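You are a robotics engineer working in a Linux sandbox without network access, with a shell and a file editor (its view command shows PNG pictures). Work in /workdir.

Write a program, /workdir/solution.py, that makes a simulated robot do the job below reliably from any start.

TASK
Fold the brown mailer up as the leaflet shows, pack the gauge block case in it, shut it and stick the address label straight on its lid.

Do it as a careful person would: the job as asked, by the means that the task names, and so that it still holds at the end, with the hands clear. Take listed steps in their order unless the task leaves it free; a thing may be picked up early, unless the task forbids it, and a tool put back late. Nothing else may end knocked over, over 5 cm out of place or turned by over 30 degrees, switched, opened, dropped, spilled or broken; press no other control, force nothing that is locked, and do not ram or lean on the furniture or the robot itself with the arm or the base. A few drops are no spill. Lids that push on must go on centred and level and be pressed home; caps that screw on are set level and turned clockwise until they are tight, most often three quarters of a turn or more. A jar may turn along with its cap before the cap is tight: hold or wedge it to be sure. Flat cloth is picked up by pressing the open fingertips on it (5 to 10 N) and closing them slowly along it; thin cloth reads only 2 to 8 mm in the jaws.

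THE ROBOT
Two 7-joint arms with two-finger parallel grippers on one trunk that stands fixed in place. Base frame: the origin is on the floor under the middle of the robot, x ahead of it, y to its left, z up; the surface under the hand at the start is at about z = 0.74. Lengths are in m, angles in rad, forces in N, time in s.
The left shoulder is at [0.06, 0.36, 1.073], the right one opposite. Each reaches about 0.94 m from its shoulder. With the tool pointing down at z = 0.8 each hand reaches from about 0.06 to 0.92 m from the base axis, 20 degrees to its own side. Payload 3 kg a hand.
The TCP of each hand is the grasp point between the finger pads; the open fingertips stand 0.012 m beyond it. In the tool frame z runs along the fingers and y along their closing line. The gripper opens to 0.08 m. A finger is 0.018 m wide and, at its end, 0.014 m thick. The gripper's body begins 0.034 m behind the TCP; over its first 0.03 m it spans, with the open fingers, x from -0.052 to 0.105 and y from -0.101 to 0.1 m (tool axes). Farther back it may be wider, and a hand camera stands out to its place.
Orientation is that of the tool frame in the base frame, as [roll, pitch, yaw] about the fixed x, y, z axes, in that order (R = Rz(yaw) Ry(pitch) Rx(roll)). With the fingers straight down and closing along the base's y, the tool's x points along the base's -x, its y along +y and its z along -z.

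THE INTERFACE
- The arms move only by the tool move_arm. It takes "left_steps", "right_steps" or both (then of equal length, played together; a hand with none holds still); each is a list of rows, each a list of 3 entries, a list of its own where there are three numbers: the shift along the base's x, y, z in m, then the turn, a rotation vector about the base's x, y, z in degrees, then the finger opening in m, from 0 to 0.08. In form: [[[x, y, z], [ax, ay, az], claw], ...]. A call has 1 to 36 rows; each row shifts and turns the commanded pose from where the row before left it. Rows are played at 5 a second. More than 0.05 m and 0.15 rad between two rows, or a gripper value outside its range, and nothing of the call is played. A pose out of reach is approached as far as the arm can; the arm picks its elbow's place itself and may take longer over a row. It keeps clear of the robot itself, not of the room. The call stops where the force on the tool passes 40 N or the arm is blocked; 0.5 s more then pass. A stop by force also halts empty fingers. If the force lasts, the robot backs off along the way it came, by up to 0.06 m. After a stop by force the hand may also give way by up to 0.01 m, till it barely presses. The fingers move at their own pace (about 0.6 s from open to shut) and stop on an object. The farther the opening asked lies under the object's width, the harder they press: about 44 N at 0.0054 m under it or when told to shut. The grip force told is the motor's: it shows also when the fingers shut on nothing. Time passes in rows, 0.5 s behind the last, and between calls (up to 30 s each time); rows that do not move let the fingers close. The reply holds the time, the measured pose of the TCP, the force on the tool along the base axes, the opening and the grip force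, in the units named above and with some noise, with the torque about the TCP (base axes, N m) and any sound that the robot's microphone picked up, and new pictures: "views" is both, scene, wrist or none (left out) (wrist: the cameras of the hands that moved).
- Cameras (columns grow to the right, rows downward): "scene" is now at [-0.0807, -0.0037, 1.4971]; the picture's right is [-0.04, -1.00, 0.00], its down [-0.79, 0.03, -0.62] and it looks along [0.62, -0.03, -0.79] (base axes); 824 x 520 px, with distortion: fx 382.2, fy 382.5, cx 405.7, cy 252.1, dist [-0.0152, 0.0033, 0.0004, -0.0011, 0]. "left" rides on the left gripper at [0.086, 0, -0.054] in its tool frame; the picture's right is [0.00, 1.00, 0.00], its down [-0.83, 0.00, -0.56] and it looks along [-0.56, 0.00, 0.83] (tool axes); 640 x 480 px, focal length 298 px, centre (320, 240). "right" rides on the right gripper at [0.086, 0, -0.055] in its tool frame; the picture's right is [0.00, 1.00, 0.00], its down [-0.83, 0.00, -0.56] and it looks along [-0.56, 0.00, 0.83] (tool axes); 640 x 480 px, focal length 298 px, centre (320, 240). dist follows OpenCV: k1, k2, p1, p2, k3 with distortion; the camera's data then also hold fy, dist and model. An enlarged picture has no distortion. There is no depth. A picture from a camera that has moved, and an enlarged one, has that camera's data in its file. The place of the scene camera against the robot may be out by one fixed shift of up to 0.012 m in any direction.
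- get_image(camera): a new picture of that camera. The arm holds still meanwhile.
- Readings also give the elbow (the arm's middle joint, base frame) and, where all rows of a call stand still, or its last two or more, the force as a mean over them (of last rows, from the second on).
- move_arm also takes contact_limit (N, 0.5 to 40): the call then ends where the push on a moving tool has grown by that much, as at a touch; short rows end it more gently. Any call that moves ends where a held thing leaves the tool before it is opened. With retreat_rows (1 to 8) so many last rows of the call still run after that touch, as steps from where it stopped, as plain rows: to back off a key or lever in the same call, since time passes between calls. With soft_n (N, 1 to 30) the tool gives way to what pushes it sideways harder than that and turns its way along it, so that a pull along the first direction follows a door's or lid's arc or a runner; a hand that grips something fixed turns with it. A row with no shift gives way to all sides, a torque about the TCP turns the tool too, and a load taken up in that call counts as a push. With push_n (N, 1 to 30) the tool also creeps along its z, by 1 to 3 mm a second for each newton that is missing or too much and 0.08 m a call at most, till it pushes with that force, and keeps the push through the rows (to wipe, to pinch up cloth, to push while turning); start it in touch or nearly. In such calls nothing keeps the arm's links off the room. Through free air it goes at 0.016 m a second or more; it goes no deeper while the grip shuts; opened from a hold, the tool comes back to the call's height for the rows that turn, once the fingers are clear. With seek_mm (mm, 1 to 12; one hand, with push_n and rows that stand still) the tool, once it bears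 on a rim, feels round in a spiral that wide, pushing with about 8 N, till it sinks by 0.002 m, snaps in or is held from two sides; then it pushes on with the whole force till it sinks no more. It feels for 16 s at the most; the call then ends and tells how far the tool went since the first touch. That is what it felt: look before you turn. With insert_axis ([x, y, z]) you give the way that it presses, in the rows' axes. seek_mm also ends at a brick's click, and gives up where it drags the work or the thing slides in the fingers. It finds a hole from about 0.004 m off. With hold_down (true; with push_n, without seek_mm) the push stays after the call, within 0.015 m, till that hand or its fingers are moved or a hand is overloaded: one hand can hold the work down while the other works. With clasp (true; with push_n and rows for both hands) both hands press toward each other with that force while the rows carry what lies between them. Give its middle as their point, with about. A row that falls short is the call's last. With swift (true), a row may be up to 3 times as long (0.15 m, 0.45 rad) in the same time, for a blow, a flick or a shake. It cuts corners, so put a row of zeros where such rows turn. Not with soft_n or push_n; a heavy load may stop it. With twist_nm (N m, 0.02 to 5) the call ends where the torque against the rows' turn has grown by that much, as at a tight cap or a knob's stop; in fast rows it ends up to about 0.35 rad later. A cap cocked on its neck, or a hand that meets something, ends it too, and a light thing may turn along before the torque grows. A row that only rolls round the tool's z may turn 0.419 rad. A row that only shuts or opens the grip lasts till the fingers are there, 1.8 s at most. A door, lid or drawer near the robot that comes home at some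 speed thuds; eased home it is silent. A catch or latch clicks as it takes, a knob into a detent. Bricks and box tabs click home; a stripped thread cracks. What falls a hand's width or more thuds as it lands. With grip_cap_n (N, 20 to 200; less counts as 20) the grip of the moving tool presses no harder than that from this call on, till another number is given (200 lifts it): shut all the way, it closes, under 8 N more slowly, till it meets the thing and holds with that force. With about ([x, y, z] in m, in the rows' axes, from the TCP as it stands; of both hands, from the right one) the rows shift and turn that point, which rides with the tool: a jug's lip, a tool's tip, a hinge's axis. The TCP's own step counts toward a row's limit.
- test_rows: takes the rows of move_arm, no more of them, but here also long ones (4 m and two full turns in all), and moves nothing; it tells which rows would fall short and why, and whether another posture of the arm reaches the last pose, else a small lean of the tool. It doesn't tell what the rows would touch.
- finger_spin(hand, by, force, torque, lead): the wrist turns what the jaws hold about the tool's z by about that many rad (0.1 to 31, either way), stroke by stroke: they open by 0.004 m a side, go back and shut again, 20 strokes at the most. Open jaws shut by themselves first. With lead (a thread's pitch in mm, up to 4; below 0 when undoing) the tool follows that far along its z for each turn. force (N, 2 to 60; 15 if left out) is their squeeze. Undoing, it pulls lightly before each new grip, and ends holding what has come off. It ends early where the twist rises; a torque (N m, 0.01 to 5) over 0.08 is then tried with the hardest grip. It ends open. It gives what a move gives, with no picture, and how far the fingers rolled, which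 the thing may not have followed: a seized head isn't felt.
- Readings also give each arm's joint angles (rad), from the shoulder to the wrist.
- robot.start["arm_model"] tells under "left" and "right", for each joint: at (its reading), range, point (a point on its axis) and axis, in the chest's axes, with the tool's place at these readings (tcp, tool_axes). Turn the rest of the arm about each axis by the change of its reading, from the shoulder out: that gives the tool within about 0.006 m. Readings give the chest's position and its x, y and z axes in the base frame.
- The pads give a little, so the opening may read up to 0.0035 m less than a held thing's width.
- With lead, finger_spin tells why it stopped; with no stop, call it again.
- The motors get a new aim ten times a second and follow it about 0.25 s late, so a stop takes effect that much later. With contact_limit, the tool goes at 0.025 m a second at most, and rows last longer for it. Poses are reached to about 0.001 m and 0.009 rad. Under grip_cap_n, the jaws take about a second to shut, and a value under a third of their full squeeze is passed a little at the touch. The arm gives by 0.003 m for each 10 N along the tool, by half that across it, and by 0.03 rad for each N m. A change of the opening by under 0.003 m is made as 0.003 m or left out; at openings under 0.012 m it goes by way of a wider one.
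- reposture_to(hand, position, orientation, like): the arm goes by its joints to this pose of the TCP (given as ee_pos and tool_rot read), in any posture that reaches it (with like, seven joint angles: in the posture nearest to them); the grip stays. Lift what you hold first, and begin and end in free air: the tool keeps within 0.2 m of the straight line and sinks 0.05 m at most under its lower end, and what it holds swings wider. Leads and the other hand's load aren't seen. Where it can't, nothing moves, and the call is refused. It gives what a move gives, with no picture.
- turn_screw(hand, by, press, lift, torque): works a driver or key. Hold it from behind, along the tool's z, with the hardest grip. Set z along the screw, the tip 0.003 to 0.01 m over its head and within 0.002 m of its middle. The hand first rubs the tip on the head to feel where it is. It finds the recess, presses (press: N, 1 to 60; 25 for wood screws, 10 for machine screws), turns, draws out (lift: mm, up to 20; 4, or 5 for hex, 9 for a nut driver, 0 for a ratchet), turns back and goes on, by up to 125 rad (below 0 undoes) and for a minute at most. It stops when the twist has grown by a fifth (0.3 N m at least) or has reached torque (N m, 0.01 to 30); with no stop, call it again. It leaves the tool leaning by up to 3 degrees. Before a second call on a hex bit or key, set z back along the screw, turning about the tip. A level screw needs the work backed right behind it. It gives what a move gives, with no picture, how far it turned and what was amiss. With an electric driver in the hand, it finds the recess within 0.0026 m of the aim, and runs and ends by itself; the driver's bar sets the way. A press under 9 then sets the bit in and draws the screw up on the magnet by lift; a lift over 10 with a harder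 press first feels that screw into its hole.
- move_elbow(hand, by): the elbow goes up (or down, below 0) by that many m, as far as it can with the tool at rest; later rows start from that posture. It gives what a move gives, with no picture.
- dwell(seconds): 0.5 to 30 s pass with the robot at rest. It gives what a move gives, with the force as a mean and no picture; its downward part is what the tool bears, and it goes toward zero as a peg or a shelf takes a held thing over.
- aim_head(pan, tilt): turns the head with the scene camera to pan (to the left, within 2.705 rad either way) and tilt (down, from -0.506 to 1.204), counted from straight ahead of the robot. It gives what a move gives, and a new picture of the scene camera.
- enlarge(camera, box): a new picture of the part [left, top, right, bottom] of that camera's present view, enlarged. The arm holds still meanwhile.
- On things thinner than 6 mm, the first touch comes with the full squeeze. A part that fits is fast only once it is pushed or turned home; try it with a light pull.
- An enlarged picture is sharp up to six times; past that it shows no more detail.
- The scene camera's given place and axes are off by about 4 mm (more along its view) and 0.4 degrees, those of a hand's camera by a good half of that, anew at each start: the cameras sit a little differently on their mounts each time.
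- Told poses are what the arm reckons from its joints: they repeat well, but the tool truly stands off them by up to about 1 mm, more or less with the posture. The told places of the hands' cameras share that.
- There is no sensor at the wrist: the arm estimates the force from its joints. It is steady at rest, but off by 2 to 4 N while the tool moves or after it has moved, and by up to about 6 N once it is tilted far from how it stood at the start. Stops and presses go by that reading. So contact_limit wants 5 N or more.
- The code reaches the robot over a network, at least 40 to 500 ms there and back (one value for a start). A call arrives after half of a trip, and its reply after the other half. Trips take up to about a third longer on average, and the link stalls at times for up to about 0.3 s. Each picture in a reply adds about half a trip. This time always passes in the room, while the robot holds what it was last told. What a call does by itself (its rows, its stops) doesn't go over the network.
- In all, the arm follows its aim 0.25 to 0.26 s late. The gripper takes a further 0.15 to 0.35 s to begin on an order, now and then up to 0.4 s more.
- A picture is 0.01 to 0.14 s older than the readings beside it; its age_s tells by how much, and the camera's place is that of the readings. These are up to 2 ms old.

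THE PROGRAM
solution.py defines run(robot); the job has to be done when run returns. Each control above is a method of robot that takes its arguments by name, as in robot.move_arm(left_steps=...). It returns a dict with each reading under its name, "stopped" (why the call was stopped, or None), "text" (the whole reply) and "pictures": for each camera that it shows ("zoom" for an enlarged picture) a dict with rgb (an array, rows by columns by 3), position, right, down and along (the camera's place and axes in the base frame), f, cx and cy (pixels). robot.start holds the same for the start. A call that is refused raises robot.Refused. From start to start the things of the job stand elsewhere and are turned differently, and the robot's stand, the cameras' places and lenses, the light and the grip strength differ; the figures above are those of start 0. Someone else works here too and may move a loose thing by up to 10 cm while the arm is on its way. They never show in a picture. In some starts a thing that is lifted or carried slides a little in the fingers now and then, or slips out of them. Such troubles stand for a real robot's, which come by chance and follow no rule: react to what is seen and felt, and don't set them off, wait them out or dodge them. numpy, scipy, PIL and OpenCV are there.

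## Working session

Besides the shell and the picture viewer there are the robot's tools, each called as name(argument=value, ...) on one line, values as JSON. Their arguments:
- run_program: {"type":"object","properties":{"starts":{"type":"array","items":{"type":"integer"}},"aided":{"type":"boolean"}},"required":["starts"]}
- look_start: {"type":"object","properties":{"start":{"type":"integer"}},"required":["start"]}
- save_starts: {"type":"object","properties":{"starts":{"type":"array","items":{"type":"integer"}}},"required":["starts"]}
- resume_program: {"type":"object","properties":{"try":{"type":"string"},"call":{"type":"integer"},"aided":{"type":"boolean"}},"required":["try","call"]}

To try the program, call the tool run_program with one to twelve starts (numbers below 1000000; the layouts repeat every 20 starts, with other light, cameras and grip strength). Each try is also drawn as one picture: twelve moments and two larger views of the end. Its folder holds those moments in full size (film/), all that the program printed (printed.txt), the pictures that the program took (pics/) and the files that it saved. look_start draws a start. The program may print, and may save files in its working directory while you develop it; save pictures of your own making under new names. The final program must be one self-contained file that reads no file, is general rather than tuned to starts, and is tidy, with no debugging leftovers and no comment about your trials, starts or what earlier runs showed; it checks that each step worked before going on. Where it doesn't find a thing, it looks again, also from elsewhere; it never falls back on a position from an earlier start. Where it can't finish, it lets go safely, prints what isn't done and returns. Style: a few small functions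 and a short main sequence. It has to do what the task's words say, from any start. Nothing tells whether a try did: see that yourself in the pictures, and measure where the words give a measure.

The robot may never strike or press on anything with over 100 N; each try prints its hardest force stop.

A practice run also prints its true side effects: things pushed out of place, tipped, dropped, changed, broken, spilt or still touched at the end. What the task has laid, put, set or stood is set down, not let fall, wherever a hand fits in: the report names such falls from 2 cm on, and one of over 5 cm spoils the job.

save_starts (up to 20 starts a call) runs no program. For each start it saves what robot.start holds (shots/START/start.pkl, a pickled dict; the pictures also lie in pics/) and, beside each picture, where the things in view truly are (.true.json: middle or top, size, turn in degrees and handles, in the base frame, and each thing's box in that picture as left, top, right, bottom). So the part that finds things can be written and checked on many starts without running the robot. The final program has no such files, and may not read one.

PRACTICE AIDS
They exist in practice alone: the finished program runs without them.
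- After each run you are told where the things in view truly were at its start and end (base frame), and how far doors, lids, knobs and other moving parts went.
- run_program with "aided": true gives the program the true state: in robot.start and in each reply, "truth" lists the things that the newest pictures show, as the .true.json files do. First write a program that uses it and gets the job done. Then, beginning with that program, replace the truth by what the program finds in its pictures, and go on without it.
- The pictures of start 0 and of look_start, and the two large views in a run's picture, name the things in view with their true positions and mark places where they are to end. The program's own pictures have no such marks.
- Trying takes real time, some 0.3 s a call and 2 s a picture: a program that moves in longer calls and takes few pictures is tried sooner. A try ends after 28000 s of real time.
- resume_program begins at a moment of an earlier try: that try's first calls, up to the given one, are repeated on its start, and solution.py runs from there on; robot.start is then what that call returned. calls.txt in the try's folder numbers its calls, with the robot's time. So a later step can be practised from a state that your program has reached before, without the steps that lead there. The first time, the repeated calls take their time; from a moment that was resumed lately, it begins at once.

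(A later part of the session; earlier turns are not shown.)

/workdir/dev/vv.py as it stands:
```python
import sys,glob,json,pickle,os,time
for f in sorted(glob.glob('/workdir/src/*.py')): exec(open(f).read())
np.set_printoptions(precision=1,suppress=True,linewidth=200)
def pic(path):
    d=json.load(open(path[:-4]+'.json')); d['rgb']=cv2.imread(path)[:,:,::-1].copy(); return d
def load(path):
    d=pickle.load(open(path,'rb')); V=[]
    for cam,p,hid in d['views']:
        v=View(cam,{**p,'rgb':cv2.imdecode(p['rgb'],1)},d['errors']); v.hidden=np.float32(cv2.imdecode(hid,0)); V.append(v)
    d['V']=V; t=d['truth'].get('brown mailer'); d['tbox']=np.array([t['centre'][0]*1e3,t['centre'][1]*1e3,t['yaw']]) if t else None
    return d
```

```bash
cd /workdir; cat src/55_place.py src/60_pack.py src/70_main.py
```

```text
# ---------------------------------------------------------------- making room

def thinned(path, count=12):
    return [path[int(round(i))] for i in np.linspace(0, len(path) - 1, min(count, len(path)))]


def handiest(options, clearance):
    """Of these (hand, path in the base frame), the one that is both within easy reach and clear of things."""
    def merit(hand, path):
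        path = thinned(path)
        gap = clearance(underside(hand_parts(path)), [0, 0, 0])
        return min(hand.postures([Frame().place], [path[0].raised(HOVER), *path], 1)[1][0], 1, 0.3 + gap / 35)

    merits = [merit(*option) for option in options]
    return *options[np.argmax(merits)], max(merits)


def route(job, points, goal):
    """Frames by which the mailer, with these points, gets to the goal without brushing anything or tipping off."""
    first, last = job.box.place, goal.copy()
    last[2] = first[2] + (last[2] - first[2] + 180) % 360 - 180
    spots = (first[:2] + last[:2]) / 2 + grid(sweep(-120, 120, 20), sweep(-140, 140, 20))
    routes = np.array([[first, [*spot, np.interp(early, [0, 1], [first[2], end])],
                        [*spot, np.interp(late, [0, 1], [first[2], end])], [*last[:2], end]]
                       for spot in spots for early, late in ((0, 0), (0, 0.5), (0, 1), (0.5, 0.5), (0.5, 1), (1, 1))
                       for end in (last[2], last[2] - 360 * np.sign(last[2] - first[2])) if abs(end - first[2]) < 225])
    legs, clearance, gaps = np.diff(routes, axis=1), job.room.clearance(job.loose()), []
    for share in sweep(0.07, 1, 0.07):
        places = routes[:, :3] + share * legs
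        middles = places[..., :2] + 50 * np.moveaxis(heading(places[..., 2] + 90)[:2], 0, -1)
        footing = np.minimum(job.room.behind_edge(places), job.room.behind_edge(middles)) - 35
        gaps.append(np.minimum(clearance(points, places), 2 * footing))
    cost = (np.minimum(np.concatenate(gaps, 1) - 25, 0) ** 2).mean(1) + np.linalg.norm(legs, axis=2).sum(1) / 10
    best = routes[cost.argmin()]
    return [Frame(*a + share * (b - a)) for a, b in zip(best, best[1:]) if np.any(a != b)
            for share in sweep(0, 1, 1 / np.max(np.abs(b - a) / [8, 8, 2.5]))[1:]]


def in_nook(nook, camera, gap=0):
    """The shut fingers at table level in an inner corner of the flat blank's outline."""
    half = np.abs(tool(camera).apply([FINGER_WIDTH / 2, FINGER_THICKNESS, 0])[:2])
    return tip_at((*nook + np.sign(nook) * (half + gap), 0), tool(camera))


def cage(job, frames):
    """The best paths for two hands that hold the flat blank by opposite corners through these frames, and their merit."""
    clearance, best = job.room.clearance(job.loose()), (None, -np.inf)
    for far, side, order in product(((134.3, 54.3), (73, 197.8)), HANDS, (1, -1)):
        nooks = np.array([(-134.3, -54.3), far])[::order] * [side, 1]
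        if min(frame.R.apply([*nooks[0] - nooks[1], 0])[1] for frame in frames) < 60:
            continue
        picks = [handiest([(hand, [frames[0].pose(in_nook(nook, camera, 8)),
                                   *[frame.pose(in_nook(nook, camera, 1)) for frame in frames],
                                   frames[-1].pose(in_nook(nook, camera, 5))]) for camera in (0, 90, 180, 270)], clearance)
                 for hand, nook in zip(job.hands.values(), nooks)]
        best = max(best, ({hand: path for hand, path, _ in picks}, min(pick[2] for pick in picks)), key=lambda pair: pair[1])
    return best


def slide_blank(job, frames):
    """Slides the flat blank along as many of these frames as the hands can manage in one go."""
    for swing in (95, 65, 40, 20):
        frames = [frame for frame in frames if abs(frame.yaw - job.box.yaw) < swing]
        paths, merit = cage(job, [job.box, *frames])
        if merit > 0.45:
            break
    for hand, path in paths.items():
        hand.prepare(Frame(), thinned(path))
    job.approach(hand, path[0])
    for hand, path in paths.items():
        table = max(hand.feel_table(path[0]), 0)
        paths[hand] = [pose.moved(z=table + 1.2) for pose in path]
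        hand.go(paths[hand][0], step=1)
    job.link.play({hand: path[1:2] for hand, path in paths.items()}, 2)
    job.link.play({hand: path[1:] for hand, path in paths.items()})
    job.box = frames[-1]


CARRYING_TRAY = Pose(np.array([-35, -53, 40.0]), tool(180), 30)


def carry_tray(job, frames):
    """The left hand takes the mailer along by its front wall."""
    hand, grip = job.hands[LEFT], job.box.pose(rocked(CARRYING_TRAY, job.folds["floor"]))
    path = [frame.pose(CARRYING_TRAY.moved(z=6).opened(0)) for frame in (job.box, *frames)]
    job.hands[RIGHT].park()
    hand.prepare(Frame(), [grip, *thinned(path)])
    job.approach(hand, grip.backed(60))
    hand.pinch(grip, 0)
    hand.go(*path, step=15)
    hand.go(hand.here.moved(z=-5.5), step=2)
    hand.let_go(0)
    job.box = frames[-1]


def better_site(job, paths, keep_off):
    """A place for the mailer where these (hand, path) are easier and clearer of things, if that is called for."""
    points = underside([part for _, path in paths for part in hand_parts(thinned(path, 40))] + job.mailer().slabs)
    paths = [(hand, thinned(path)) for hand, path in paths]
    room, tray_room = job.room.clearance(job.loose()), job.room.clearance(keep_off)

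    def ease(places):
        return np.min([hand.postures(places, [path[0].raised(HOVER), *path], 1)[1] for hand, path in paths], 0).clip(-1, 1)

    def merit(places, ease):
        gap = np.minimum(room(points, places), tray_room(underside(job.mailer().slabs), places))
        askew = np.abs((places[:, 2] + 270) % 360 - 180)
        novelty = [np.abs((places - place) / [50, 50, 16]).max(1) - 0.5 for place in job.shunned]
        return np.min([ease, 0.3 + np.minimum(gap, 25) / 35, (job.room.behind_edge(places) - 45) / 30, (38 - askew) / 20, *novelty], 0)

    def sites(fineness):
        return grid(job.room.edge + np.linspace(65, 305, 5 * fineness), np.linspace(-240, 160, 5 * fineness),
                    np.linspace(-114, -66, 3 * fineness))

    here = job.box.place[None]
    now = merit(here, ease(here))[0]
    if now > 0.55:
        return None
    places = sites(5)
    merits = merit(places, ndimage.zoom(ease(sites(1)).reshape(5, 5, 3), 5, order=1).ravel())
    best = np.argmax(merits - np.abs(places - [*here[0, :2], -90]) @ [3e-4, 3e-4, 2e-3])
    return places[best] if merits[best] > now + 0.12 else None


def make_room(job, paths, keep_off=()):
    """Moves the mailer to where these hand paths have room, if it can be moved as it is."""
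    flat, tray = max(job.folds.values()) < 15, 75 < job.folds["front"] < 110 and job.folds["lid"] < 15
    for _ in range(6):
        goal = better_site(job, paths, keep_off) if flat or tray else None
        if goal is None:
            return
        points = underside(job.mailer().slabs + ([] if flat else hand_parts([CARRYING_TRAY])))
        (slide_blank if flat else carry_tray)(job, route(job, points, goal))
        job.look()


# ---------------------------------------------------------------- packing and labelling

CASE_GRIP = tip_at((35, 0, 1), tool(0, 0, 20.5))
SLANTED = Rotation.from_euler("xyz", (34.6, -17.1, -11.5), degrees=True)


def carrying(middle, R=Rotation.identity(), opening=0):
    """The hand with the gripped case's middle at this point."""
    return Pose(np.array(middle) + R.apply(CASE_GRIP.p), R * CASE_GRIP.R, opening)


def case_grip(job, case):
    """The right hand's best way from gripping the case by one end to the front of the tray, and its merit."""
    goal, options = np.r_[job.box.point([0, -130, 0])[:2], (job.box.yaw + 290) % 360 - 290], []
    for half_turn in (0, 180):
        first = np.r_[case.origin[:2], (case.yaw + half_turn + 290) % 360 - 290]
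        way = [Frame(*place).pose(carrying((0, 0, 112))) for place in np.linspace(first, goal, 6)]
        options.append((job.hands[RIGHT], [Frame(*first).pose(carrying((0, 0, 12), opening=80)), *way]))
    return handiest(options, job.room.clearance(job.loose()[1:] + [job.box.point(s) for s in job.mailer().slabs if s[..., 2].max() < 60]))


def free_case(job, distance=80):
    """Pushes the case out to where there is room to grip it."""
    clearance, picks = job.room.clearance(job.loose()[1:] + list(map(job.box.point, job.mailer().slabs))), []
    for way, half in ((0, 67.5), (90, 26), (180, 67.5), (270, 26)):
        goal = Frame(*job.case.point(distance * heading(way))[:2], job.case.yaw)
        paths = [[job.case.pose(against(travel * heading(way) + 9 * UP, -heading(way), tool(way + spin, way, lean),
                                        0 if spin % 180 else 90 - half, 0, 15)) for travel in (-half - 8, distance - half, 0 - half)]
                 for spin in (0, 90, 180, 270) for lean in (0, 22)]
        hand, path, merit = handiest([(job.hands[RIGHT], path) for path in paths], clearance)
        room = min(clearance(underside([CASE]), goal.place), job.room.behind_edge(goal.origin) - 70)
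        picks.append((min(merit, room / 30, 0.6) + 0.3 * np.clip(case_grip(job, goal)[2], -1, 0.8), path))
    path = max(picks, key=lambda pick: pick[0])[1]
    hand.prepare(Frame(), path)
    hand.descend(path[0])
    hand.go(*path[1:], step=6)
    hand.rise()


def pack_case(job):
    """Lowers the case slantwise, so that the hand fits in beside the lid, and lets go once it is on the floor."""
    inward = [carrying(spot, SLANTED) for spot in ((0, -62, 110), (0, -10, 90), (0, 3, 60), (0, 4, 45))]
    left, right = job.hands.values()
    picking = hand_parts([job.label.pose(on_label(y, 75, 46, LEFT)) for y in (-60, -28)])
    make_room(job, [(right, [carrying((0, -130, 112)), *inward]),
                    (left, [behind_lid(0, 5).backed(60), *map(behind_lid, sweep(0, 97, 20))]),
                    (right, [before_tuck(2, 66, 5).backed(60), before_tuck(2, 110), before_tuck(73, 105)])],
              [job.case.point(block(330, 220, 0, 200)), *[part for part in picking if part[:, 2].min() < 65]])
    for _ in range(4):
        job.stand_back()
        job.case = job.locate(GAUGE_CASE)
        hand, path, merit = case_grip(job, job.case)
        if merit > 0.4:
            break
        free_case(job)
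    inward = [job.box.pose(pose) for pose in inward]
    hand.prepare(Frame(), path + inward)
    hand.descend(path[0].backed(60))
    job.extra('case near', hand)
    hand.reach(path[0])
    hand.jaws(0, 3)
    if not 45 < hand.measured().opening < 56:
        raise Trouble("the case is not between the fingers")
    hand.go(path[1], step=15)
    job.extra('case up', hand)
    hand.go(*path[2:], inward[0], step=20)
    job.extra('case held', hand)
    hand.go(inward[1], step=20)
    hand.go(inward[2], step=5)
    hand.go(inward[3], step=2)
    hand.jaws(58, 4)
    hand.go(inward[1].opened(58), job.box.pose(carrying((0, -100, 160), SLANTED, 58)), step=10)


def on_label(y, z, pitch, camera_side, opening=0):
    """The fingertips at this spot of the label's middle line, pointing along it and down by pitch."""
    return tip_at((0, y, z), tool(mirror(camera_side, 0), 270, 90 - pitch), opening)


def stick_label(job):
    """Takes the label by its free end, lays its far end on the lid, lowers the rest and peels the finger off."""
    job.stand_back()
    job.label = job.locate(WAITING_LABEL)
    target = Frame(*job.box.point([19, 0, 0])[:2], job.box.yaw)
    takes = {side: [job.label.pose(on_label(y, z, 46, side, w)) for y, z, w in
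                    ((-58, 83, 30), (-28, 75, 30), (-28, 90, 0), (-34, 135, 0))] for side in HANDS}
    hand, take, _ = handiest(list(product(job.hands.values(), takes.values())), job.room.clearance([]))
    side = LEFT if take is takes[LEFT] else RIGHT
    lay = [on_label(y, z, 48, side) for y, z in ((-8, 135), (-8, 106), (-8, 99), (-15, 84), (-19, 73), (-21, 66))]
    hand.prepare(Frame(), take)
    hand.descend(take[0].moved(z=40))
    job.extra('label near', hand)
    hand.descend(take[0])
    job.extra('label nearer', hand)
    hand.go(take[1], step=5)
    hand.jaws(12, 3)
    hand.jaws(0, 3)
    hand.go(*take[2:], step=4)
    hand.prepare(target, lay)
    other = job.hands[-hand.side]
    other.prepare(target, [Pose(np.array([-hand.side * 130, 60, 270.0]), tool(mirror(-hand.side, 20), mirror(-hand.side, 0), 5), 80)])
    hand.go(lay[0], step=15)
    job.extra('label held', hand, other)
    hand.go(lay[1], step=15)
    hand.go(*lay[2:], step=3)
    hand.jaws(10, 3)
    hand.go(hand.here.moved(y=-22), step=1.5)
    hand.go(hand.here.backed(40), step=10)


def press_label(job):
    hand = job.hands[RIGHT]
    dabs = [tip_at((19 + x, y, 48.6 - 0.05 * (52.5 - y)), tool(0)) for x in (-19, 0, 19) for y in (27, 9, -9, -27)]
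    job.prepare({hand: dabs})
    hand.descend(dabs[0].raised(58))
    hand.go(*[pose for dab in dabs for pose in (dab.raised(58), dab.raised(52), dab, dab, dab, dab.raised(58))], step=6)


# ---------------------------------------------------------------- the job

Step = namedtuple("Step", "words action folds slack check", defaults=({}, 0, lambda job: True))
STEPS = [
    Step("raise the front wall", raise_front, {"front": 46}, 20),
    Step("crease the front wall", crease_front, {"front": 89, "left front ear": -22, "right front ear": -22}, 12),
    Step("raise the back wall", crack_back, {"floor": 0, "back": 19}, 6),
    Step("crease the back wall", crease_back, {"floor": 0, "back": 88, "left back ear": -15, "right back ear": -15}, 12),
    *[Step(f"fold the {HANDS[side]} {name} ear", partial(fold_ear, side=side, end=end), {f"{HANDS[side]} {name} ear": 89}, 15)
      for side in (RIGHT, LEFT) for name, end in (("back", 1), ("front", -1))],
    *[Step(f"roll the {name} wall", partial(roll_side, side=side), {f"{name} {part}": 90 for part in ("wall", "rim", "liner")}, 12)
      for side, name in HANDS.items()],
    *[Step(f"fold the {HANDS[side]} wing", partial(fold_wing, side=side), {f"{HANDS[side]} wing": 92}, 10) for side in (RIGHT, LEFT)],
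    Step("pack the case", pack_case),
    Step("fold the tuck flap", fold_tuck, {"tuck": 63}, 12),
    Step("shut the lid", shut_lid, {"lid": 90, "tuck": 88}, 6),
    Step("stick the label on", stick_label),
    Step("press the label down", press_label),
]


def withdraw(job):
    """Lets go of the card and takes the hands away, the one that was at work first."""
    for hand in sorted(job.hands.values(), key=lambda hand: hand is not job.link.mover) * 2:
        with suppress(Trouble):
            if hand.aim.p[2] < HOVER - 5:
                hand.go(hand.here.moved(z=3), step=2, yielding=True)
                hand.jaws(max(hand.aim.opening, 60), 3, yielding=True, grip_cap_n=200)
                hand.go(hand.here.backed(50), step=10, yielding=True)
            hand.park()


def attempt(job, step):
    """Does a step and looks whether it worked; if not, does it again."""
    job.shunned.clear()
    for _ in range(5):
        try:
            step.action(job)
        except Trouble as trouble:
            print(f"Trying to {step.words}: {trouble}")
            if isinstance(trouble, OutOfReach):
                job.shunned.append(job.box.place)
            withdraw(job)
        job.look(step.folds)
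        if all(job.folds[name] > angle - step.slack for name, angle in step.folds.items() if angle > 0) and step.check(job):
            return True
    return False
```

```bash
cd /workdir; cat dev/overlay.py dev/mk.sh dev/log.sh dev/bad.sh dev/lk.py dev/show.py dev/v4.py dev/ed.py dev/fake.py; nproc; free -g; du -sh runs; df -h /workdir | tail -1
```

```text
# ======== development overlay
import builtins, pickle, base64, traceback
np.set_printoptions(precision=1,suppress=True,linewidth=220)
_LOG=open('log.txt','w')
def log(*a):
    _LOG.write(' '.join(f'{x:.2f}' if isinstance(x,float) else str(x) for x in a)+'\n'); _LOG.flush()
def print(*a): log("PRINT",*[str(x)[:110] for x in a])
NAMES={'front':'front wall','back':'back wall','lid':'lid','tuck':'tuck flap'}
for _n in('left','right'):
    NAMES.update({f'{_n} back ear':f'{_n} back ear',f'{_n} front ear':f'{_n} front ear',f'{_n} wall':f'{_n} outer wall',f'{_n} rim':f'{_n} wall top',f'{_n} liner':f'{_n} inner wall',f'{_n} wing':f'{_n} lid wing'})
def short(n): return ''.join(w[0] for w in NAMES[n].split()).upper()
TRUTH={}; DEV=dict(use_truth=True,n=0,verbose=False,save=True,fresh=set())
def tframe(name):
    t=TRUTH[name]; return np.array([t['centre'][0]*1e3,t['centre'][1]*1e3,t['yaw']])
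def tfolds(): return {k:TRUTH['brown mailer '+v]['now'] for k,v in NAMES.items() if 'brown mailer '+v in TRUTH}
def fstr(f,keys=None): return ' '.join(f'{short(k)}={f[k]:.0f}' for k in (keys or NAMES) if k in f and (keys or abs(f[k])>1.5))
def place(F): return np.r_[F.origin[:2],F.yaw]
def dpl(a,b,m=360): d=a-b; d[2]=(d[2]+m/2)%m-m/2; return d
def note(st):
    DEV['fresh']={t['name'] for t in st.get('truth') or []}
    for t in st.get('truth') or []:
        o=TRUTH.get(t['name'])
        if o and 'centre' in t and not t['name'].startswith('brown mailer') and np.linalg.norm(np.subtract(o['centre'],t['centre']))>.004 and t['name'] not in DEV.get('held',()):
            log(f"@{st['clock']} MOVED",t['name'],o['centre'],o.get('yaw'),'->',t['centre'],t.get('yaw'),t.get('tilt'),st['left_ee_pos'],st['right_ee_pos'])
        if o and t['name']=='brown mailer' and np.linalg.norm(np.subtract(o['centre'],t['centre']))>.008 and min(st[h+'_ee_pos'][2] for h in('left','right'))>.81:
            log(f"@{st['clock']} BOX JUMP",o['centre'],o['yaw'],'->',t['centre'],t['yaw'],st['left_ee_pos'],st['right_ee_pos'])
        TRUTH[t['name']]=t
_call=Link.call
def call(self,control,**a):
    st=_call(self,control,**a); note(st)
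    for l in st.get('text','').split('\n'):
        if l and not l.startswith(('clock','left_','right_','chest','head','left joints','right joints','stopped: None','taken','stops so far','truth')) and 'times; it has' not in l: log(f"@{st['clock']} >>",l.replace('approached as far as the arm can','').replace('; the commanded pose is now the measured one','').replace('the force on the tool passed its limit','force').split('(the readings')[0][:130])
    if control=='move_arm':
        for h in self.hands.values():
            f=np.linalg.norm(h.reading('contact_force'))
            if f>DEV.get('fmax',(0,))[0]: DEV['fmax']=(round(float(f)),h.name,f"@{st['clock']}")
        if DEV['verbose']: log(f"  @{st['clock']}",*[x for h in self.hands.values() if h.name+'_steps' in a for x in(h.name[0],h.frame.local(h.measured().p),'f',h.force(),'w',round(h.measured().opening,1))],fstr(tfolds(),DEV.get('show')),tframe('brown mailer') if TRUTH else '')
    return st
Link.call=call
_postures=Hand.postures
def postures(self,*a):
    q,e=_postures(self,*a); DEV['ease']=e[0]; return q,e
Hand.postures=postures
_site=better_site
def better_site(job,*a):
    r=_site(job,*a)
    if r is not None and DEV.get('sites'): log('   site',DEV.get('step'),job.box.place,'->',r,*DEV.pop('merits',()))
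    return r
_prepare=Hand.prepare
def prepare(self,frame,path,out=0):
    try: _prepare(self,frame,path,out)
    finally:
        if DEV.get('ease',1)<0.3: log('   ease',DEV.get('step'),self.name,float(DEV['ease']),len(path))
Hand.prepare=prepare
_feel=Hand.feel_table
def feel(self,pose):
    r=_feel(self,pose)
    if abs(r-0.3)>0.8: log('   table',self.name,float(r),self.force())
    return r
Hand.feel_table=feel
def save_views(job,views,tag,**more):
    if not DEV['save']: return
    DEV['n']+=1
    pickle.dump(dict(tag=tag,views=[(v.camera,{**v.picture,'rgb':cv2.imencode('.png',v.picture['rgb'])[1]},cv2.imencode('.png',np.uint8(v.hidden))[1]) for v in views],errors=job.errors,box=place(job.box),folds=dict(job.folds),truth=dict(TRUTH),tfolds=tfolds(),fresh=DEV['fresh'],clock=job.link.state['clock'],**more),open(f"look{DEV['n']:02d}.pkl",'wb'))
def save_state(job):
    pickle.dump(dict(errors=job.errors,folds=job.folds,frames={k:place(getattr(job,k)) for k in('box','case','label')},room=(job.room.edge,job.room.slant,cv2.imencode('.png',np.uint8(job.room.heights/10))[1].tobytes()),openings={s:h.aim.opening for s,h in job.hands.items()}),open(f"state_{job.link.state['clock']}.pkl",'wb'))
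def resume(robot):
    DEV['which'],blob=STATES[min(STATES,key=lambda t:abs(t-robot.start['clock']))]
    d=pickle.loads(base64.b64decode(blob)); robot.start.setdefault('arm_model',d['arm_model']); job=Job(robot); note(robot.start)
    job.errors.update(d['errors']); job.folds=d['folds']
    for k,v in d['frames'].items(): setattr(job,k,Frame(*v))
    job.room=Room.__new__(Room); job.room.edge,job.room.slant=d['room'][:2]; job.room.heights=10.*cv2.imdecode(np.frombuffer(d['room'][2],np.uint8),0)
    for h in job.hands.values():
        h.frame=job.box
        if h.aim.opening<6: h.aim=h.aim.opened(0)
    job.scene=job.view('scene'); return job
def snap(job,tag,centre=(0,0,40),r=130,hands=()):
    save_views(job,[job.zoom(job.box.point(centre),r),*[job.view(h) for h in hands]],tag,hands=hands_of(job))
def step(words): return next(s for s in STEPS if words in s.words)
_cal=Job.calibrate
def calibrate(self,views):
    save_views(self,[self.scene,*views],'calibrate'); _cal(self,views)
    log('calibrated',*[np.round(e,2).tolist() for e in self.errors.values()],'box err',dpl(place(self.box),tframe('brown mailer')) if TRUTH else '')
Job.calibrate=calibrate
_views=Job.views
def views(self):
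    v=_views(self); DEV['views']=v; return v
Job.views=views
_look=Job.look
_fit=fit_mailer
def fit_mailer(views,place,folds,expected):
    r=_fit(views,place,folds,expected); DEV['share']=float(r[2])
    if r[2]<.55:
        log('   low share',*r[::2],fstr(r[1]))
        if TRUTH and DEV['use_truth'] and TRUTH['brown mailer']['centre'][2]<.76: return tframe('brown mailer'),{**r[1],**tfolds()},1
    return r
def look(self,changed={}):
    before=dict(self.folds); b0=place(self.box); DEV['views']=None
    try: r=_look(self,changed)
    finally:
        if DEV['views']: save_views(self,DEV['views'],DEV.get('step',''),changed=dict(changed),before=before,box0=b0)
    keys=[k for k in changed if k in NAMES]
    if TRUTH:
        tf=tfolds(); e=dpl(place(self.box),tframe('brown mailer')); bad=[k for k in tf if abs(self.folds[k]-tf[k])>7 and 'rim' not in k]
        msg=f"@{self.link.state['clock']} {DEV.get('step','')}: {fstr(tf,keys) if keys else 'moved'}",'err',e,*[f'{short(k)}{tf[k]:.0f}{self.folds[k]-tf[k]:+.0f}' for k in bad],*([DEV['share']] if DEV['share']<.7 else []),'F',DEV.pop('fmax',(0,))[0]
        if keys or bad or np.abs(e).max()>2.5 or 'label' in msg[0] or 'case' in msg[0]: log(*msg)
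        if DEV['use_truth'] and (bad or np.abs(e).max()>4): log('   OVERRIDE'); self.box=Frame(*tframe('brown mailer')); self.folds.update(tf)
    else: log(f"@{self.link.state['clock']} {DEV.get('step','')}:",place(self.box),fstr(self.folds,keys) if keys else 'moved',DEV['share'],'F',DEV.pop('fmax',(0,))[0])
    save_state(self); return r
Job.look=look
_locate=Job.locate
def locate(self,thing):
    F=_locate(self,thing); log('located',thing.name,place(F),'err',dpl(place(F),tframe(thing.name),180) if thing.name in TRUTH else ''); return F
Job.locate=locate
_handiest=handiest
def handiest(options,clearance):
    r=_handiest(options,clearance)
    if DEV.get('step','')[:4] in('stic',) and r[2]<.4: log('   handiest',r[0].name,[i for i,o in enumerate(options) if o[1] is r[1]],float(r[2]))
    return r
_cage=cage
def cage(job,frames):
    r=_cage(job,frames); return r
def steps(job,todo):
    for s in todo:
        DEV['step']=s.words.replace('the ',''); DEV['held']={'pack':['gauge block case'],'stic':['address label']}.get(s.words[:4],[])
        try:
            if not attempt(job,s): log('GAVE UP',s.words); return
        except Exception: log(f"@{job.link.state['clock']} FAILED",DEV['step'],fstr(tfolds()),traceback.format_exc(-3)); return
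_withdraw=withdraw
def withdraw(job):
    log('   at',*[f'{f.name}:{f.lineno}' for f in traceback.extract_tb(__import__('sys').exc_info()[2])[1:-2]],fstr(tfolds()),tframe('brown mailer') if TRUTH else '',*[x for h in job.hands.values() for x in (job.box.local(h.measured().p),h.force())]); _withdraw(job)
def hands_of(job): return {h.name:(h.measured().p,h.measured().R.as_rotvec(),h.measured().opening) for h in job.hands.values()}
def extra(job,tag,*hands):
    V=[job.view(h.name) for h in hands]+[job.zoom(hands[0].measured().p,170)]
    save_views(job,V,tag,hands=hands_of(job),case=job.case.place,label=job.label.place)
    t=TRUTH.get('gauge block case' if 'case' in tag else 'address label'); m=hands[0].measured()
    if t: log('   ',tag,m.R.inv().apply(to_mm(t['centre'])-m.p),t.get('yaw'),t.get('tilt'),'w',m.opening)
Job.extra=extra
_confirm=Job.confirm
def confirm(self,view):
    save_views(self,[view],'confirm '+DEV.get('step',''),hands=hands_of(self))
    _confirm(self,view)
Job.confirm=confirm
#!/bin/bash
# mk.sh [run:start call]...: solution.py = sources + overlay + stdin; embeds the states saved at or before those calls (picked by clock in resume)
cd /workdir; { cat src/*.py dev/overlay.py; echo "STATES={}"; while [ -n "$1" ]; do python3 dev/state.py $1 $2; shift; shift; done; cat -; } > solution.py; python3 -m py_compile solution.py
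#!/bin/bash
cd /workdir; d=${2:-$(ls -dt runs/* | head -1)}; date +%T; python3 - $d ${1:-220} <<'P'
import sys,re,glob
d=sys.argv[1]; C=[(int(l.split()[0]),float(l.split()[1])) for l in open(d+'/calls.txt') if l[0].isdigit()]
for l in open(glob.glob(d+'/**/log.txt',recursive=True)[0]):
    l=re.sub(r'@([\d.]+)',lambda m:'#%d'%min(C,key=lambda c:abs(c[1]-float(m[1])))[0],l.rstrip())
    print(re.sub(r' +',' ',l)[:int(sys.argv[2])])
P
#!/bin/bash
# bad.sh run width starts...: only the unusual lines
r=$1; w=$2; shift; shift; for s in "$@"; do echo == $s; dev/log.sh 400 runs/${r}_start$s | tail -n +2 | grep -v "^calib\|^located\|^ *\^\|^ *~\|^ File\|^$" | grep -v -E "^#[0-9]+ (raise|crease|fold (right|left) (back|front)).*err \[[^]]*\] F [0-9]+$" | sed 's/Trying to //; s/\.\([] ]\)/\1/g' | cut -c1-$w; done
# lk.py rundir: list the saved looks
import pickle,glob,sys
C=[(int(l.split()[0]),float(l.split()[1])) for l in open(sys.argv[1]+'/calls.txt') if l[0].isdigit()]
for f in sorted(glob.glob(sys.argv[1]+'/look*.pkl'))[int(sys.argv[2]):]:
    d=pickle.load(open(f,'rb')); print(f[-6:-4],'#%d'%min(C,key=lambda c:abs(c[1]-d['clock']))[0],d['tag'].replace('confirm','c.'),end='; ')
# show.py look.pkl [out]: three views with the true shape drawn
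exec(open('/workdir/dev/vv.py').read())
def draw(v,slabs,col=(0,255,0),img=None):
    img=v.picture['rgb'][:,:,::-1].copy() if img is None else img
    for s in slabs:
        px=v.project(s)
        for f in (0,1): cv2.polylines(img,[np.int32(np.clip(px[:,f]-.5,-1e4,1e4)*8)],True,col,1,cv2.LINE_AA,3)
    return img
def row(ims,h=480): return np.hstack([cv2.resize(i,(int(i.shape[1]*h/i.shape[0]),h),interpolation=cv2.INTER_AREA) for i in ims])
if __name__=='__main__':
    rows=[]
    for p in sys.argv[1:]:
        d=load(p); F=Frame(*d['tbox']); S=[F.point(s) for s in mailer_shape(d['tfolds']).values()]
        rows.append(row([v.picture['rgb'][:,:,::-1] for v in d['V']]))
    w=max(r.shape[1] for r in rows)
    cv2.imwrite('/workdir/dev/m.png',np.vstack([np.pad(r,((0,0),(0,w-r.shape[1]),(0,0))) for r in rows]))
exec(open('/workdir/dev/show.py').read().split("if __name__")[0])
d=load(sys.argv[1]); V=d['V']; print(d['tag'],d['tbox'],{k:round(v) for k,v in d['tfolds'].items() if abs(v)>2})
t=time.time(); print(agreement(V,d['tbox'],d['tfolds']),time.time()-t)
F=Frame(*d['tbox']); S=[F.point(s) for s in mailer_shape(d['tfolds']).values()]
g=lambda a:np.uint8(255*np.dstack([a]*3))
cv2.imwrite('/workdir/dev/m.png',np.vstack([row([draw(v,S) for v in V],400),row([np.uint8(255*np.dstack([v.hidden,v.edges,v.card])) for v in V],400)]))
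def sub(f,a,b,n=1):
    f='/workdir/'+f; s=open(f).read(); assert a in s,(f,a); open(f,'w').write(s.replace(a,b) if n==0 else s.replace(a,b,n))
def cut(f,a,b,new):
    f='/workdir/'+f; s=open(f).read(); i=s.index(a); j=s.index(b,i) if b else len(s); open(f,'w').write(s[:i]+new+s[j:])
"""Kinematic stand-in for the robot, to catch programming errors and check sites offline."""
import sys,os,pickle,time; sys.path.insert(0,'/workdir/dev'); os.chdir('/tmp')
from layouts import truth
import glob
for f in sorted(glob.glob('/workdir/src/*.py')): exec(open(f).read().replace('    return places[best] if','    DEV["merits"]=np.round([now,merits[best]],2).tolist()\n    if merits[best]<.5: log("   tight",DEV["step"],*DEV["merits"])\n    return places[best] if'))
exec(open('/workdir/dev/overlay.py').read()); log=builtins.print; DEV['save']=False; DEV['sites']=1
class Fake:
    class Refused(Exception): pass
    def __init__(s,n): s.start=pickle.load(open(f'/workdir/shots/{n}/start.pkl','rb')); s.st=dict(s.start,text='',clock=0); s.rows=0
    def move_arm(s,**a):
        for h in('left','right'):
            for d,r,w in a.get(h+'_steps',[]):
                assert np.linalg.norm(d)<.05 and np.linalg.norm(np.radians(r))<.15 and 0<=w<=.08,(d,r,w)
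                s.st[h+'_ee_pos']=np.add(s.st[h+'_ee_pos'],d); s.st[h+'_tool_rot']=(Rotation.from_rotvec(r,degrees=True)*Rotation.from_euler('xyz',s.st[h+'_tool_rot'])).as_euler('xyz')
                s.st[h+'_gripper_width']=max(w,.05 if DEV.get('step')=='pack case' and h=='right' else .002); s.rows+=1
        return s.st
    def reposture_to(s,hand,position,orientation,like): s.st.update({hand+'_ee_pos':position,hand+'_tool_rot':orientation,hand+'_joint angles':like}); return s.st
    def dwell(s,seconds): return s.st
Hand.press=lambda self,pose,*a:self.descend(pose)
Job.look=lambda self,changed={}:(self.folds.update(changed),self.stand_back())
Job.extra=lambda *a:0; Job.view=lambda *a:0; Job.confirm=lambda *a:0
Hand.feel_table=lambda s,p:(s.descend(p),0)[1]
Job.locate=lambda self,thing:self.case if thing is GAUGE_CASE else self.label
_fc=free_case
def free_case(job):
    P=[]; _p=Hand.prepare; Hand.prepare=lambda s,f,path,out=0:(P.extend(path),_p(s,f,path)); _fc(job); Hand.prepare=_p
    d=P[1].p-P[2].p; log('   push',d,P[0].R.apply([1,0,0]),P[0].R.apply(UP),DEV['ease']); job.case=Frame(*job.case.origin[:2]+d[:2],job.case.yaw)
def setup(n):
    T=truth(n); job=Job(Fake(n)); fr=lambda k:np.array([T[k]['centre'][0]*1e3,T[k]['centre'][1]*1e3,T[k]['yaw']])
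    job.box,job.case,job.label=[Frame(*fr(k)) for k in('brown mailer','gauge block case','address label')]
    V=[View(c,job.link.state['pictures'][c],job.errors) for c in job.errors]; _cal(job,V)
    job.room=Room(V[0],[*map(job.box.point,job.mailer().slabs),*job.loose()]); return job
if __name__=='__main__':
    for n in map(int,sys.argv[1:]):
        t0=time.time(); job=setup(n); print('=====',n,'edge',job.room.edge,place(job.box))
        steps(job,STEPS)
        log('rows',job.link.robot.rows,'cpu',time.time()-t0)
2
               total        used        free      shared  buff/cache   available
Mem:               3           0           3           0           0           3
Swap:              0           0           0
1.7G	runs
/dev/vda        252G  3.2G   78G   4% /
```

```bash
cd /workdir; ls runs | tail -20; dev/log.sh 200 runs/079_start21 | tail -42; grep -n "def " dev/old_steps.py
```

```text
076_start0
077_start11
077_start6
078_start0
078_start11
078_start13
078_start18
078_start4
078_start9
079_start21
079_start22
079_start23
079_start25
079_start28
079_start29
079_start30
079_start34
080_start29
081_start22
082_start21
#330 fold left back ear: LBE=87 err [ 0.6 0.8 -0. ] F 22
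#379 fold left front ear: LFE=90 err [-0.2 0.3 0.4] F 20
#406 >> heard: click, click
#417 roll left wall: LOW=90 LWT=78 LIW=101 err [ 0.5 0.5 -0.4] LIW101-11 F 29
 OVERRIDE
#441 >> stopped in row 10 (right hand): force at 42 N
PRINT Trying to roll the right wall: stopped in row 10 (right hand): the force on the tool passed its limit at 42 N
 at roll_side:1071 seat_tabs:1080 FW=88 BW=88 LBE=89 LFE=89 LOW=90 LWT=78 LIW=101 RBE=90 RFE=90 ROW=90 RWT=70 RIW=110 [517. -41. -90.] [-52.2 -54.5 38.3] [-3.6 2. -0.3] [ 84. -23.3 31.8] [ 7.3 -2. 6.7
#463 roll right wall: ROW=90 RWT=80 RIW=99 err [ 0.1 0.7 -0. ] LBE89+10 RIW99-9 F 19
 OVERRIDE
#491 fold right wing: RLW=91 err [-0. -0.1 -0.1] RBE89+9 F 9
 OVERRIDE
#519 fold left wing: LLW=92 err [ 0.2 0.1 -0.2] RBE89+8 F 5
 OVERRIDE
#542 pack case: moved err [0.2 0.3 0.1] LBE89+10 LFE89+10 F 3
 OVERRIDE
located gauge block case [ 680.6 -289.9 -70. ] err [ 1.6 -1.9 0. ]
 case near [-34.9 0.9 86.3] -70.00 0 w 80.10
 case up [-34.1 -0.3 25.9] -70.00 0 w 51.80
 case held [-35.1 -0.1 25.7] -81.00 38 w 51.80
#575 pack case: moved err [-0.2 0.5 0.1] LFE89+9 RFE89+7 F 4
 OVERRIDE
#590 >> heard: click, click
#595 fold tuck flap: TF=63 err [0.1 0.6 0.2] LFE89+10 RFE89+7 F 11
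 OVERRIDE
#610 MOVED gauge block case [0.529, -0.02, 0.755] -76.00 -> [0.536, -0.018, 0.755] -77.00 0 [0.5414, -0.0167, 0.8293] [0.4674, -0.0417, 0.8223]
#613 >> stopped in row 12 (left hand): force at 41 N
PRINT Trying to shut the lid: stopped in row 12 (left hand): the force on the tool passed its limit at 41 N (the rea
 at shut_lid:1128 FW=89 BW=92 L=64 TF=65 LBE=89 LFE=90 LOW=90 LWT=78 LIW=101 LLW=92 RBE=89 RFE=89 ROW=90 RWT=80 RIW=98 RLW=91 [524. -22. -71.] [ 0.8 19.5 83.4] [1.8 2.7 4.2] [ 0.1 -90.8 71.7] [ 0.1 -0
#617 MOVED gauge block case [0.535, -0.018, 0.755] -77.00 -> [0.531, -0.019, 0.755] -77.00 0 [0.5502, -0.0143, 0.8747] [0.4333, -0.0536, 0.8117]
#635 shut lid: L=37 TF=65 err [0. 0.1 0. ] LIW101+10 RBE89+8 F 23
 OVERRIDE
#661 shut lid: L=52 TF=56 err [ 0. 0.3 -0.1] F 38
#687 shut lid: L=52 TF=56 err [-0.2 0.9 -0.6] LIW101+10 F 35
 OVERRIDE
#713 shut lid: L=53 TF=55 err [ 0.3 0.6 -0.6] LIW101+10 F 32
 OVERRIDE
#739 shut lid: L=53 TF=52 err [ 0.6 0.3 -0.6] F 30
GAVE UP shut the lid
END address label [-109. 188.7 75. ] -22.00 0
END gauge block case [-0.1 8.5 15. ] -6.00 0
END FW=91 BW=91 L=53 TF=52 LBE=89 LFE=90 LOW=90 LWT=78 LIW=101 LLW=92 RBE=89 RFE=89 ROW=90 RWT=81 RIW=98 RLW=91
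2:def OTHER(h): return 'left' if h=='right' else 'right'
3:def park(b,*hs):
7:def L(b,F,t,h,T,*n): print(f"@{b.st['clock']}",t,ang(b,*n),tip(b,F,h,T),force(b,F,h),boxpose(b))
8:def front(b):
28:def carry(b,x,y,yaw):
35:def back(b):
50:def touch(F,P,n,R,w=0.0,side=0,depth=0):
55:def wall(s,a,r,x):
59:def tilt(b,top=42):
67:def back2(b):
70:    def E(a):
74:    def Q(a):
86:def ear(sx,sy,e,r,z):
89:def mir(sx,a): return a if sx>0 else 540-a
90:def ears(b,sx,top=154):
92:    def Q(e):
94:    def Q2(e): return touch(F,*ear(sx,-1,e,37,14),tool(F,270,(mir(sx,np.interp(e,[-45,30],[290,340])),20)))
101:def grip_front(b,sx,a=87,X=52):
106:def let_go(b,h,w=0.03,d=0.06):
108:def snd(b): return [l for l in b.st['text'].split('\n') if 'sound' in l.lower() or 'heard' in l.lower() or 'click' in l.lower()]
109:def side(b,sx):
113:    def lg(t): L(b,F,t,h,T,n+'OW',n+'WT',n+'IW',n+'FE',n+'BE','BW')
126:    def Q(f,r,w=w):
137:def sure(b,**k):
141:def seat(b,sx):
143:    def lg(t): L(b,F,t,h,(0,0,12),n+'OW',n+'WT',n+'IW',n+'FE',n+'BE','BW'); print(b.st[h+'_gripper_width'],b.st[h+'_finger_force'])
156:def hold_flap(b,sx):
159:def q(b,t=''):
162:def reach(b,h,pose,back=0.06,v=0.015):
165:def ready(b,h,cam,lean=(0,0),X=230,Y=-20,w=None):
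169:def wing(sx,e,r,z):
171:def hover(pose,back=0.06,z=0.99):
173:def stage(b,h,way,w,out=0.0):
178:def grip_tuck(b,sx,X=10,Y=54.5,press=2.5):
183:def wings(b,sx,top=162):
185:    def Q(e):
194:def shift(b,x,y,yaw=-90):
199:def hold_side(b,sx,Y=-25,fz=24):
203:def pack(b):
206:    def G(F,c,e,w=None):
216:def lid(Ld,r,x=0):
218:def tuck(Ld,T,r,x=0):
220:def fold_tuck(b,top=128):
222:    def Q(T,d=None):
230:def corner(F,P,n,R,w=0.0):
232:def close(b,T0=66,top=110):
234:    def A(a,d=0):
236:    def B(a,T,d=0):
238:    def lg(t): L(b,F,t,'left',TT,'L','TF','RLW','LLW'); print('     R',tip(b,F,'right',TT),force(b,F,'right'))
249:def labelframe(b):
254:def watch(b,h,P,eye):
```

```bash
cd /workdir; dev/log.sh 220 runs/080_start29; ls runs/079_start21 runs/079_start21/film
```

```text
20:17:08
Pose(p=array([458.4, -25.4, 40.6]), R=Rotation.from_matrix(array([[-0.4, 0.9, -0. ],
 [ 0.9, 0.4, -0. ],
 [-0. , -0. , -1. ]])), opening=30.5) FW=84 BW=80 LBE=-11 LFE=-18 RBE=89 RFE=-18 [511. -45. -69.]
 #229 l [-15. -9.3 48.3] f [ 1.5 1.1 -2.3] w 30.50 FW=80 BW=80 LBE=-11 LFE=-18 RBE=89 RFE=-18 [510. -45. -69.]
{'name': 'brown mailer', 'centre': [0.511, -0.045, 0.746], 'size': [0.176, 0.105, 0.003], 'yaw': -69.0, 'tilt': 5, 'foot_top_z': [0.74, 0.752]}
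 #232 l [-15.1 -9.3 48.2] f [ 1.2 1.1 -2.1] w 50.50 FW=80 BW=80 LBE=-11 LFE=-18 RBE=89 RFE=-18 [502. -48. -70.]
{'name': 'brown mailer', 'centre': [0.502, -0.048, 0.746], 'size': [0.176, 0.105, 0.003], 'yaw': -70.0, 'tilt': 5, 'foot_top_z': [0.74, 0.752]}
 #233 l [-15.4 -9.5 68.7] f [ 0.4 0.1 -0.2] w 50.50 FW=80 BW=79 LBE=-11 LFE=-18 RBE=89 RFE=-18 [498. -49. -69.]
{'name': 'brown mailer', 'centre': [0.498, -0.049, 0.751], 'size': [0.176, 0.105, 0.003], 'yaw': -69.0, 'tilt': 10, 'foot_top_z': [0.74, 0.762]}
runs/079_start21:
calls.txt
film
film.png
log.txt
look01.pkl
look02.pkl
look03.pkl
look04.pkl
look05.pkl
look06.pkl
look07.pkl
look08.pkl
look09.pkl
look10.pkl
look11.pkl
look12.pkl
look13.pkl
look14.pkl
look15.pkl
look16.pkl
look17.pkl
look18.pkl
look19.pkl
look20.pkl
look21.pkl
look22.pkl
look23.pkl
look24.pkl
look25.pkl
look26.pkl
look27.pkl
look28.pkl
look29.pkl
look30.pkl
look31.pkl
look32.pkl
look33.pkl
look34.pkl
look35.pkl
look36.pkl
look37.pkl
look38.pkl
look39.pkl
look40.pkl
look41.pkl
look42.pkl
look43.pkl
look44.pkl
look45.pkl
look46.pkl
look47.pkl
look48.pkl
look49.pkl
look50.pkl
look51.pkl
look52.pkl
look53.pkl
look54.pkl
look55.pkl
pics
printed.txt
solution.py
state_1003.9.pkl
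state_1043.1.pkl
state_1114.0.pkl
state_1175.1.pkl
state_1236.4.pkl
state_1295.7.pkl
state_1355.2.pkl
state_140.2.pkl
state_185.0.pkl
state_240.4.pkl
state_273.3.pkl
state_329.5.pkl
state_362.8.pkl
state_408.0.pkl
state_441.4.pkl
state_489.2.pkl
state_50.0.pkl
state_524.8.pkl
state_570.8.pkl
state_607.3.pkl
state_656.9.pkl
state_734.5.pkl
state_821.2.pkl
state_873.2.pkl
state_922.4.pkl
state_956.9.pkl
state_99.4.pkl

runs/079_start21/film:
00_0s.png
01_38s.png
02_82s.png
03_140s.png
04_221s.png
05_347s.png
06_486s.png
07_637s.png
08_786s.png
09_966s.png
10_1130s.png
11_1356s.png
```

```bash
cd /workdir; python3 dev/show.py runs/080_start29/look0[1-3].pkl; sed -n 203,258p dev/old_steps.py; sed -n 1,30p runs/080_start29/solution.py >/dev/null; tail -20 runs/080_start29/solution.py | cut -c1-250
```

```text
def pack(b):
    F=boxframe(b); t=b.T['gauge block case']; yaw=(t['yaw']+90)%180-90; C=Frame(t['centre'],yaw); h='right'; mv=lambda way,**k:b.move(**{h:way},**k)
    Rh=Ry(-20.5)*DOWN; tcp=np.array([-35,0,1])-Rh.apply([0,0,12])
    def G(F,c,e,w=None):
        Rc=Rot.from_euler('xyz',e,degrees=True); return F.p(*(c+Rc.apply(tcp))),F.R*Rc*Rh,w
    E=(34.6,17.1,11.5); O=(0,0,0)
    way=[G(C,(0,0,12),O),G(C,(0,0,90),O),G(F,(0,-130,110),O),G(F,(0,-62,110),E),G(F,(0,-10,90),E),G(F,(0,3,60),E),G(F,(0,4,45),E)]
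    stage(b,h,way,.08); reach(b,h,way[0][:2]+(.08,)); f0=force(b,F,h); mv([(None,None,0)]*3); print('grip',b.st['right_gripper_width'],b.st['right_finger_force'])
    mv(way[1],v=.015); b.note(b.r.dwell(seconds=1)); print('weight',force(b,F,h)-f0,b.st['right_moment'])
    lg=lambda t:L(b,F,t,h,(0,0,12),'L','RLW','LLW')
    mv(way[2:5],v=.02); lg('over')
    mv(way[5],v=.005); mv(way[6],v=.002); lg('down'); b.zoom(F.p(0,0,50),.15); print(b.T['gauge block case'])
    mv([(None,None,.058)]*4); lg('open'); mv([G(F,(0,-10,90),E),G(F,(0,-100,160),E)],v=.01); lg('out')
def lid(Ld,r,x=0):
    a=np.radians(Ld); n=np.array([0,np.cos(a),np.sin(a)]); return np.array([x,52.5-r*np.sin(a),50.2+r*np.cos(a)])+1.4*n,n
def tuck(Ld,T,r,x=0):
    p,n=lid(Ld,101.7,x); p=p-1.4*n; a=np.radians(Ld+T); n=np.array([0,np.cos(a),np.sin(a)]); return p+r*np.array([0,-np.sin(a),np.cos(a)])+1.4*n,n
def fold_tuck(b,top=128):
    F=boxframe(b); h='right'; mv=lambda way,**k:b.move(**{h:way},**k); TT=(0,0,12)
    def Q(T,d=None):
        R=tool(F,270,(270,np.interp(T,[50,128],[0,42]))); p,n=tuck(4*min(T/20,1),T,43.5,10); d=np.interp(T,[0,15,50,90],[4,6,4,1.5]) if d is None else d
        return at(F,p-1.4*n,R,(0,0,12-d+np.interp(T,[0,70],[.5,1.4]))),R,0
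    stage(b,h,[Q(T) for T in range(0,top+1,8)],0); reach(b,h,Q(0,-4)); b.zoom(F.p(0,40,150),.1); mv(Q(0),v=.002)
    for a0,a1,d in((0,16,4),(16,28,3),(28,40,3),(40,64,4),(64,96,4),(96,top,4)):
        mv([Q(a) for a in range(a0+d,a1+1,d)]); L(b,F,a1,h,TT,'L','TF')
    b.note(b.r.dwell(seconds=5)); b.zoom(F.p(0,40,130),.1)
    mv([Q(a) for a in range(top-8,60,-8)]); up(b,h,.04); L(b,F,'rest',h,TT,'L','TF','RLW','LLW')
def corner(F,P,n,R,w=0.0):
    m=(F.R.inv()*R).inv().apply(n); return at(F,P,R,(-9*np.sign(m[0]),-13.8*np.sign(m[1]),12)),R,w
def close(b,T0=66,top=110):
    F=boxframe(b); TT=(0,0,12)
    def A(a,d=0):
        R=tool(F,90,(90,np.interp(a,[0,45],[36,14]))); p,n=lid(a,np.interp(a,[0,40],[60,50])); return at(F,p+d*n,R,(-9,0,12)),R,.05
    def B(a,T,d=0):
        R=tool(F,270,(270,28)); p,n=tuck(a,T,34); return at(F,p+d*n,R,(np.interp(a+T,[108,128],[9,-9]),0,12)),R,.04
    def lg(t): L(b,F,t,'left',TT,'L','TF','RLW','LLW'); print('     R',tip(b,F,'right',TT),force(b,F,'right'))
    stage(b,'left',[A(a) for a in range(0,91,10)],.05); stage(b,'right',[B(0,T0),B(0,top),B(75,104)],.04)
    reach(b,'left',A(0,5)); reach(b,'right',B(2,T0,5)); b.move(left=A(3),right=[B(2,T) for T in np.arange(T0,top+1,4)]); lg('tuck')
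    for a0,a1 in((3,30),(30,60),(60,69),(69,75)):
        aa=np.arange(a0+1.5,a1+.1,1.5); b.move(left=[A(a) for a in aa],right=[B(a-2,np.interp(a,[68,75],[top,105])) for a in aa]); lg(a1)
    b.zoom(F.p(0,-20,70),.1)
    b.move(right=(b.cmd['right'][0]+F.d(0,-.03,.02),),v=.01); lg('away')
    for a0,a1 in((75,84),(84,92),(92,97)):
        b.move(left=[A(a) for a in np.arange(a0+1,a1+.1,1)]); lg(a1)
    b.note(b.r.dwell(seconds=6)); b.zoom(F.p(0,-20,50),.1)
    b.move(left=[A(a) for a in range(96,80,-2)]); lg(81); b.move(left=[A(a) for a in range(78,45,-6)]); lg(48)
def labelframe(b):
    t=b.T['address label']; f=b.T['label feeder']; d=np.array(f['centre'])-t['centre']; print(t,f)
    a=t['yaw']
    if np.array([-np.sin(np.radians(a)),np.cos(np.radians(a))])@d[:2]<0: a+=180
    return Frame(t['centre'],a)
def watch(b,h,P,eye):
    """put the camera of hand h at eye, looking at P"""
    a=np.array(P)-eye; a/=np.linalg.norm(a); r=np.cross(a,[0,0,1]); r/=np.linalg.norm(r); d=np.cross(a,r)
    M=np.c_[r,d,a]@np.array([[0,1,0],[-.8274,0,-.5616],[-.5616,0,.8274]]); R=Rot.from_matrix(M)
    prepare(b,h,[(eye-R.apply([.086,0,-.0545]),R)])
        L.jaws(50,3); log(TRUTH['brown mailer']); L.go(L.here.moved(z=20),step=4); log(TRUTH['brown mailer']); snap(job,'up',(-35,-53,40),70,['left'])
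    if w=='79:22':
        DEV['show']=['right wall','right rim','right liner']; at=partial(astride_side,1); go=partial(R.go,yielding=True); R.aim=R.aim.opened(10)
        go(at(24,10)); snap(job,'seat',(85,0,30),80,['left'])
        for z in (21,19,17,15,13): go(at(z,10),step=1)
        snap(job,'seat',(85,0,30),80,['left'])
        go(at(22,10),step=2); go(*[at(22,0)]*5,grip_cap_n=20)
        for z in (19,17,15): go(at(z,0),step=1)
        go(*[at(15,11)]*3)
        for z in (14,13,12): go(at(z,11),step=1)
    if w=='79:21':
        DEV['show']=['lid','tuck']; DEV['verbose']=False
        hand,guide,rest,bend=L,R,job.folds['tuck']+3,110; log(job.folds['tuck'])
        angles = sweep(4.5, 75, 1.5); swing = [behind_lid(a) for a in angles]
        tucking = [before_tuck(a - 2, np.interp(a, [68, 75], [bend, 105])) for a in angles]
        job.prepare({hand: [behind_lid(0, 5).backed(60), *swing], guide: [before_tuck(2, rest, 5).backed(60), *tucking]}); DEV['verbose']=True
        hand.reach(behind_lid(0, 5)); guide.reach(before_tuck(2, rest, 5)); snap(job,'a',(0,0,120),120,['right'])
        job.link.play({hand: [behind_lid(3)], guide: [before_tuck(2, a) for a in sweep(rest, bend, 4)]}); snap(job,'b',(0,0,120),120,['right'])
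        for k in range(0,48,8): job.link.play({hand: swing[k:k+8], guide: tucking[k:k+8]})
        snap(job,'c',(0,0,90),120,['right'])
```

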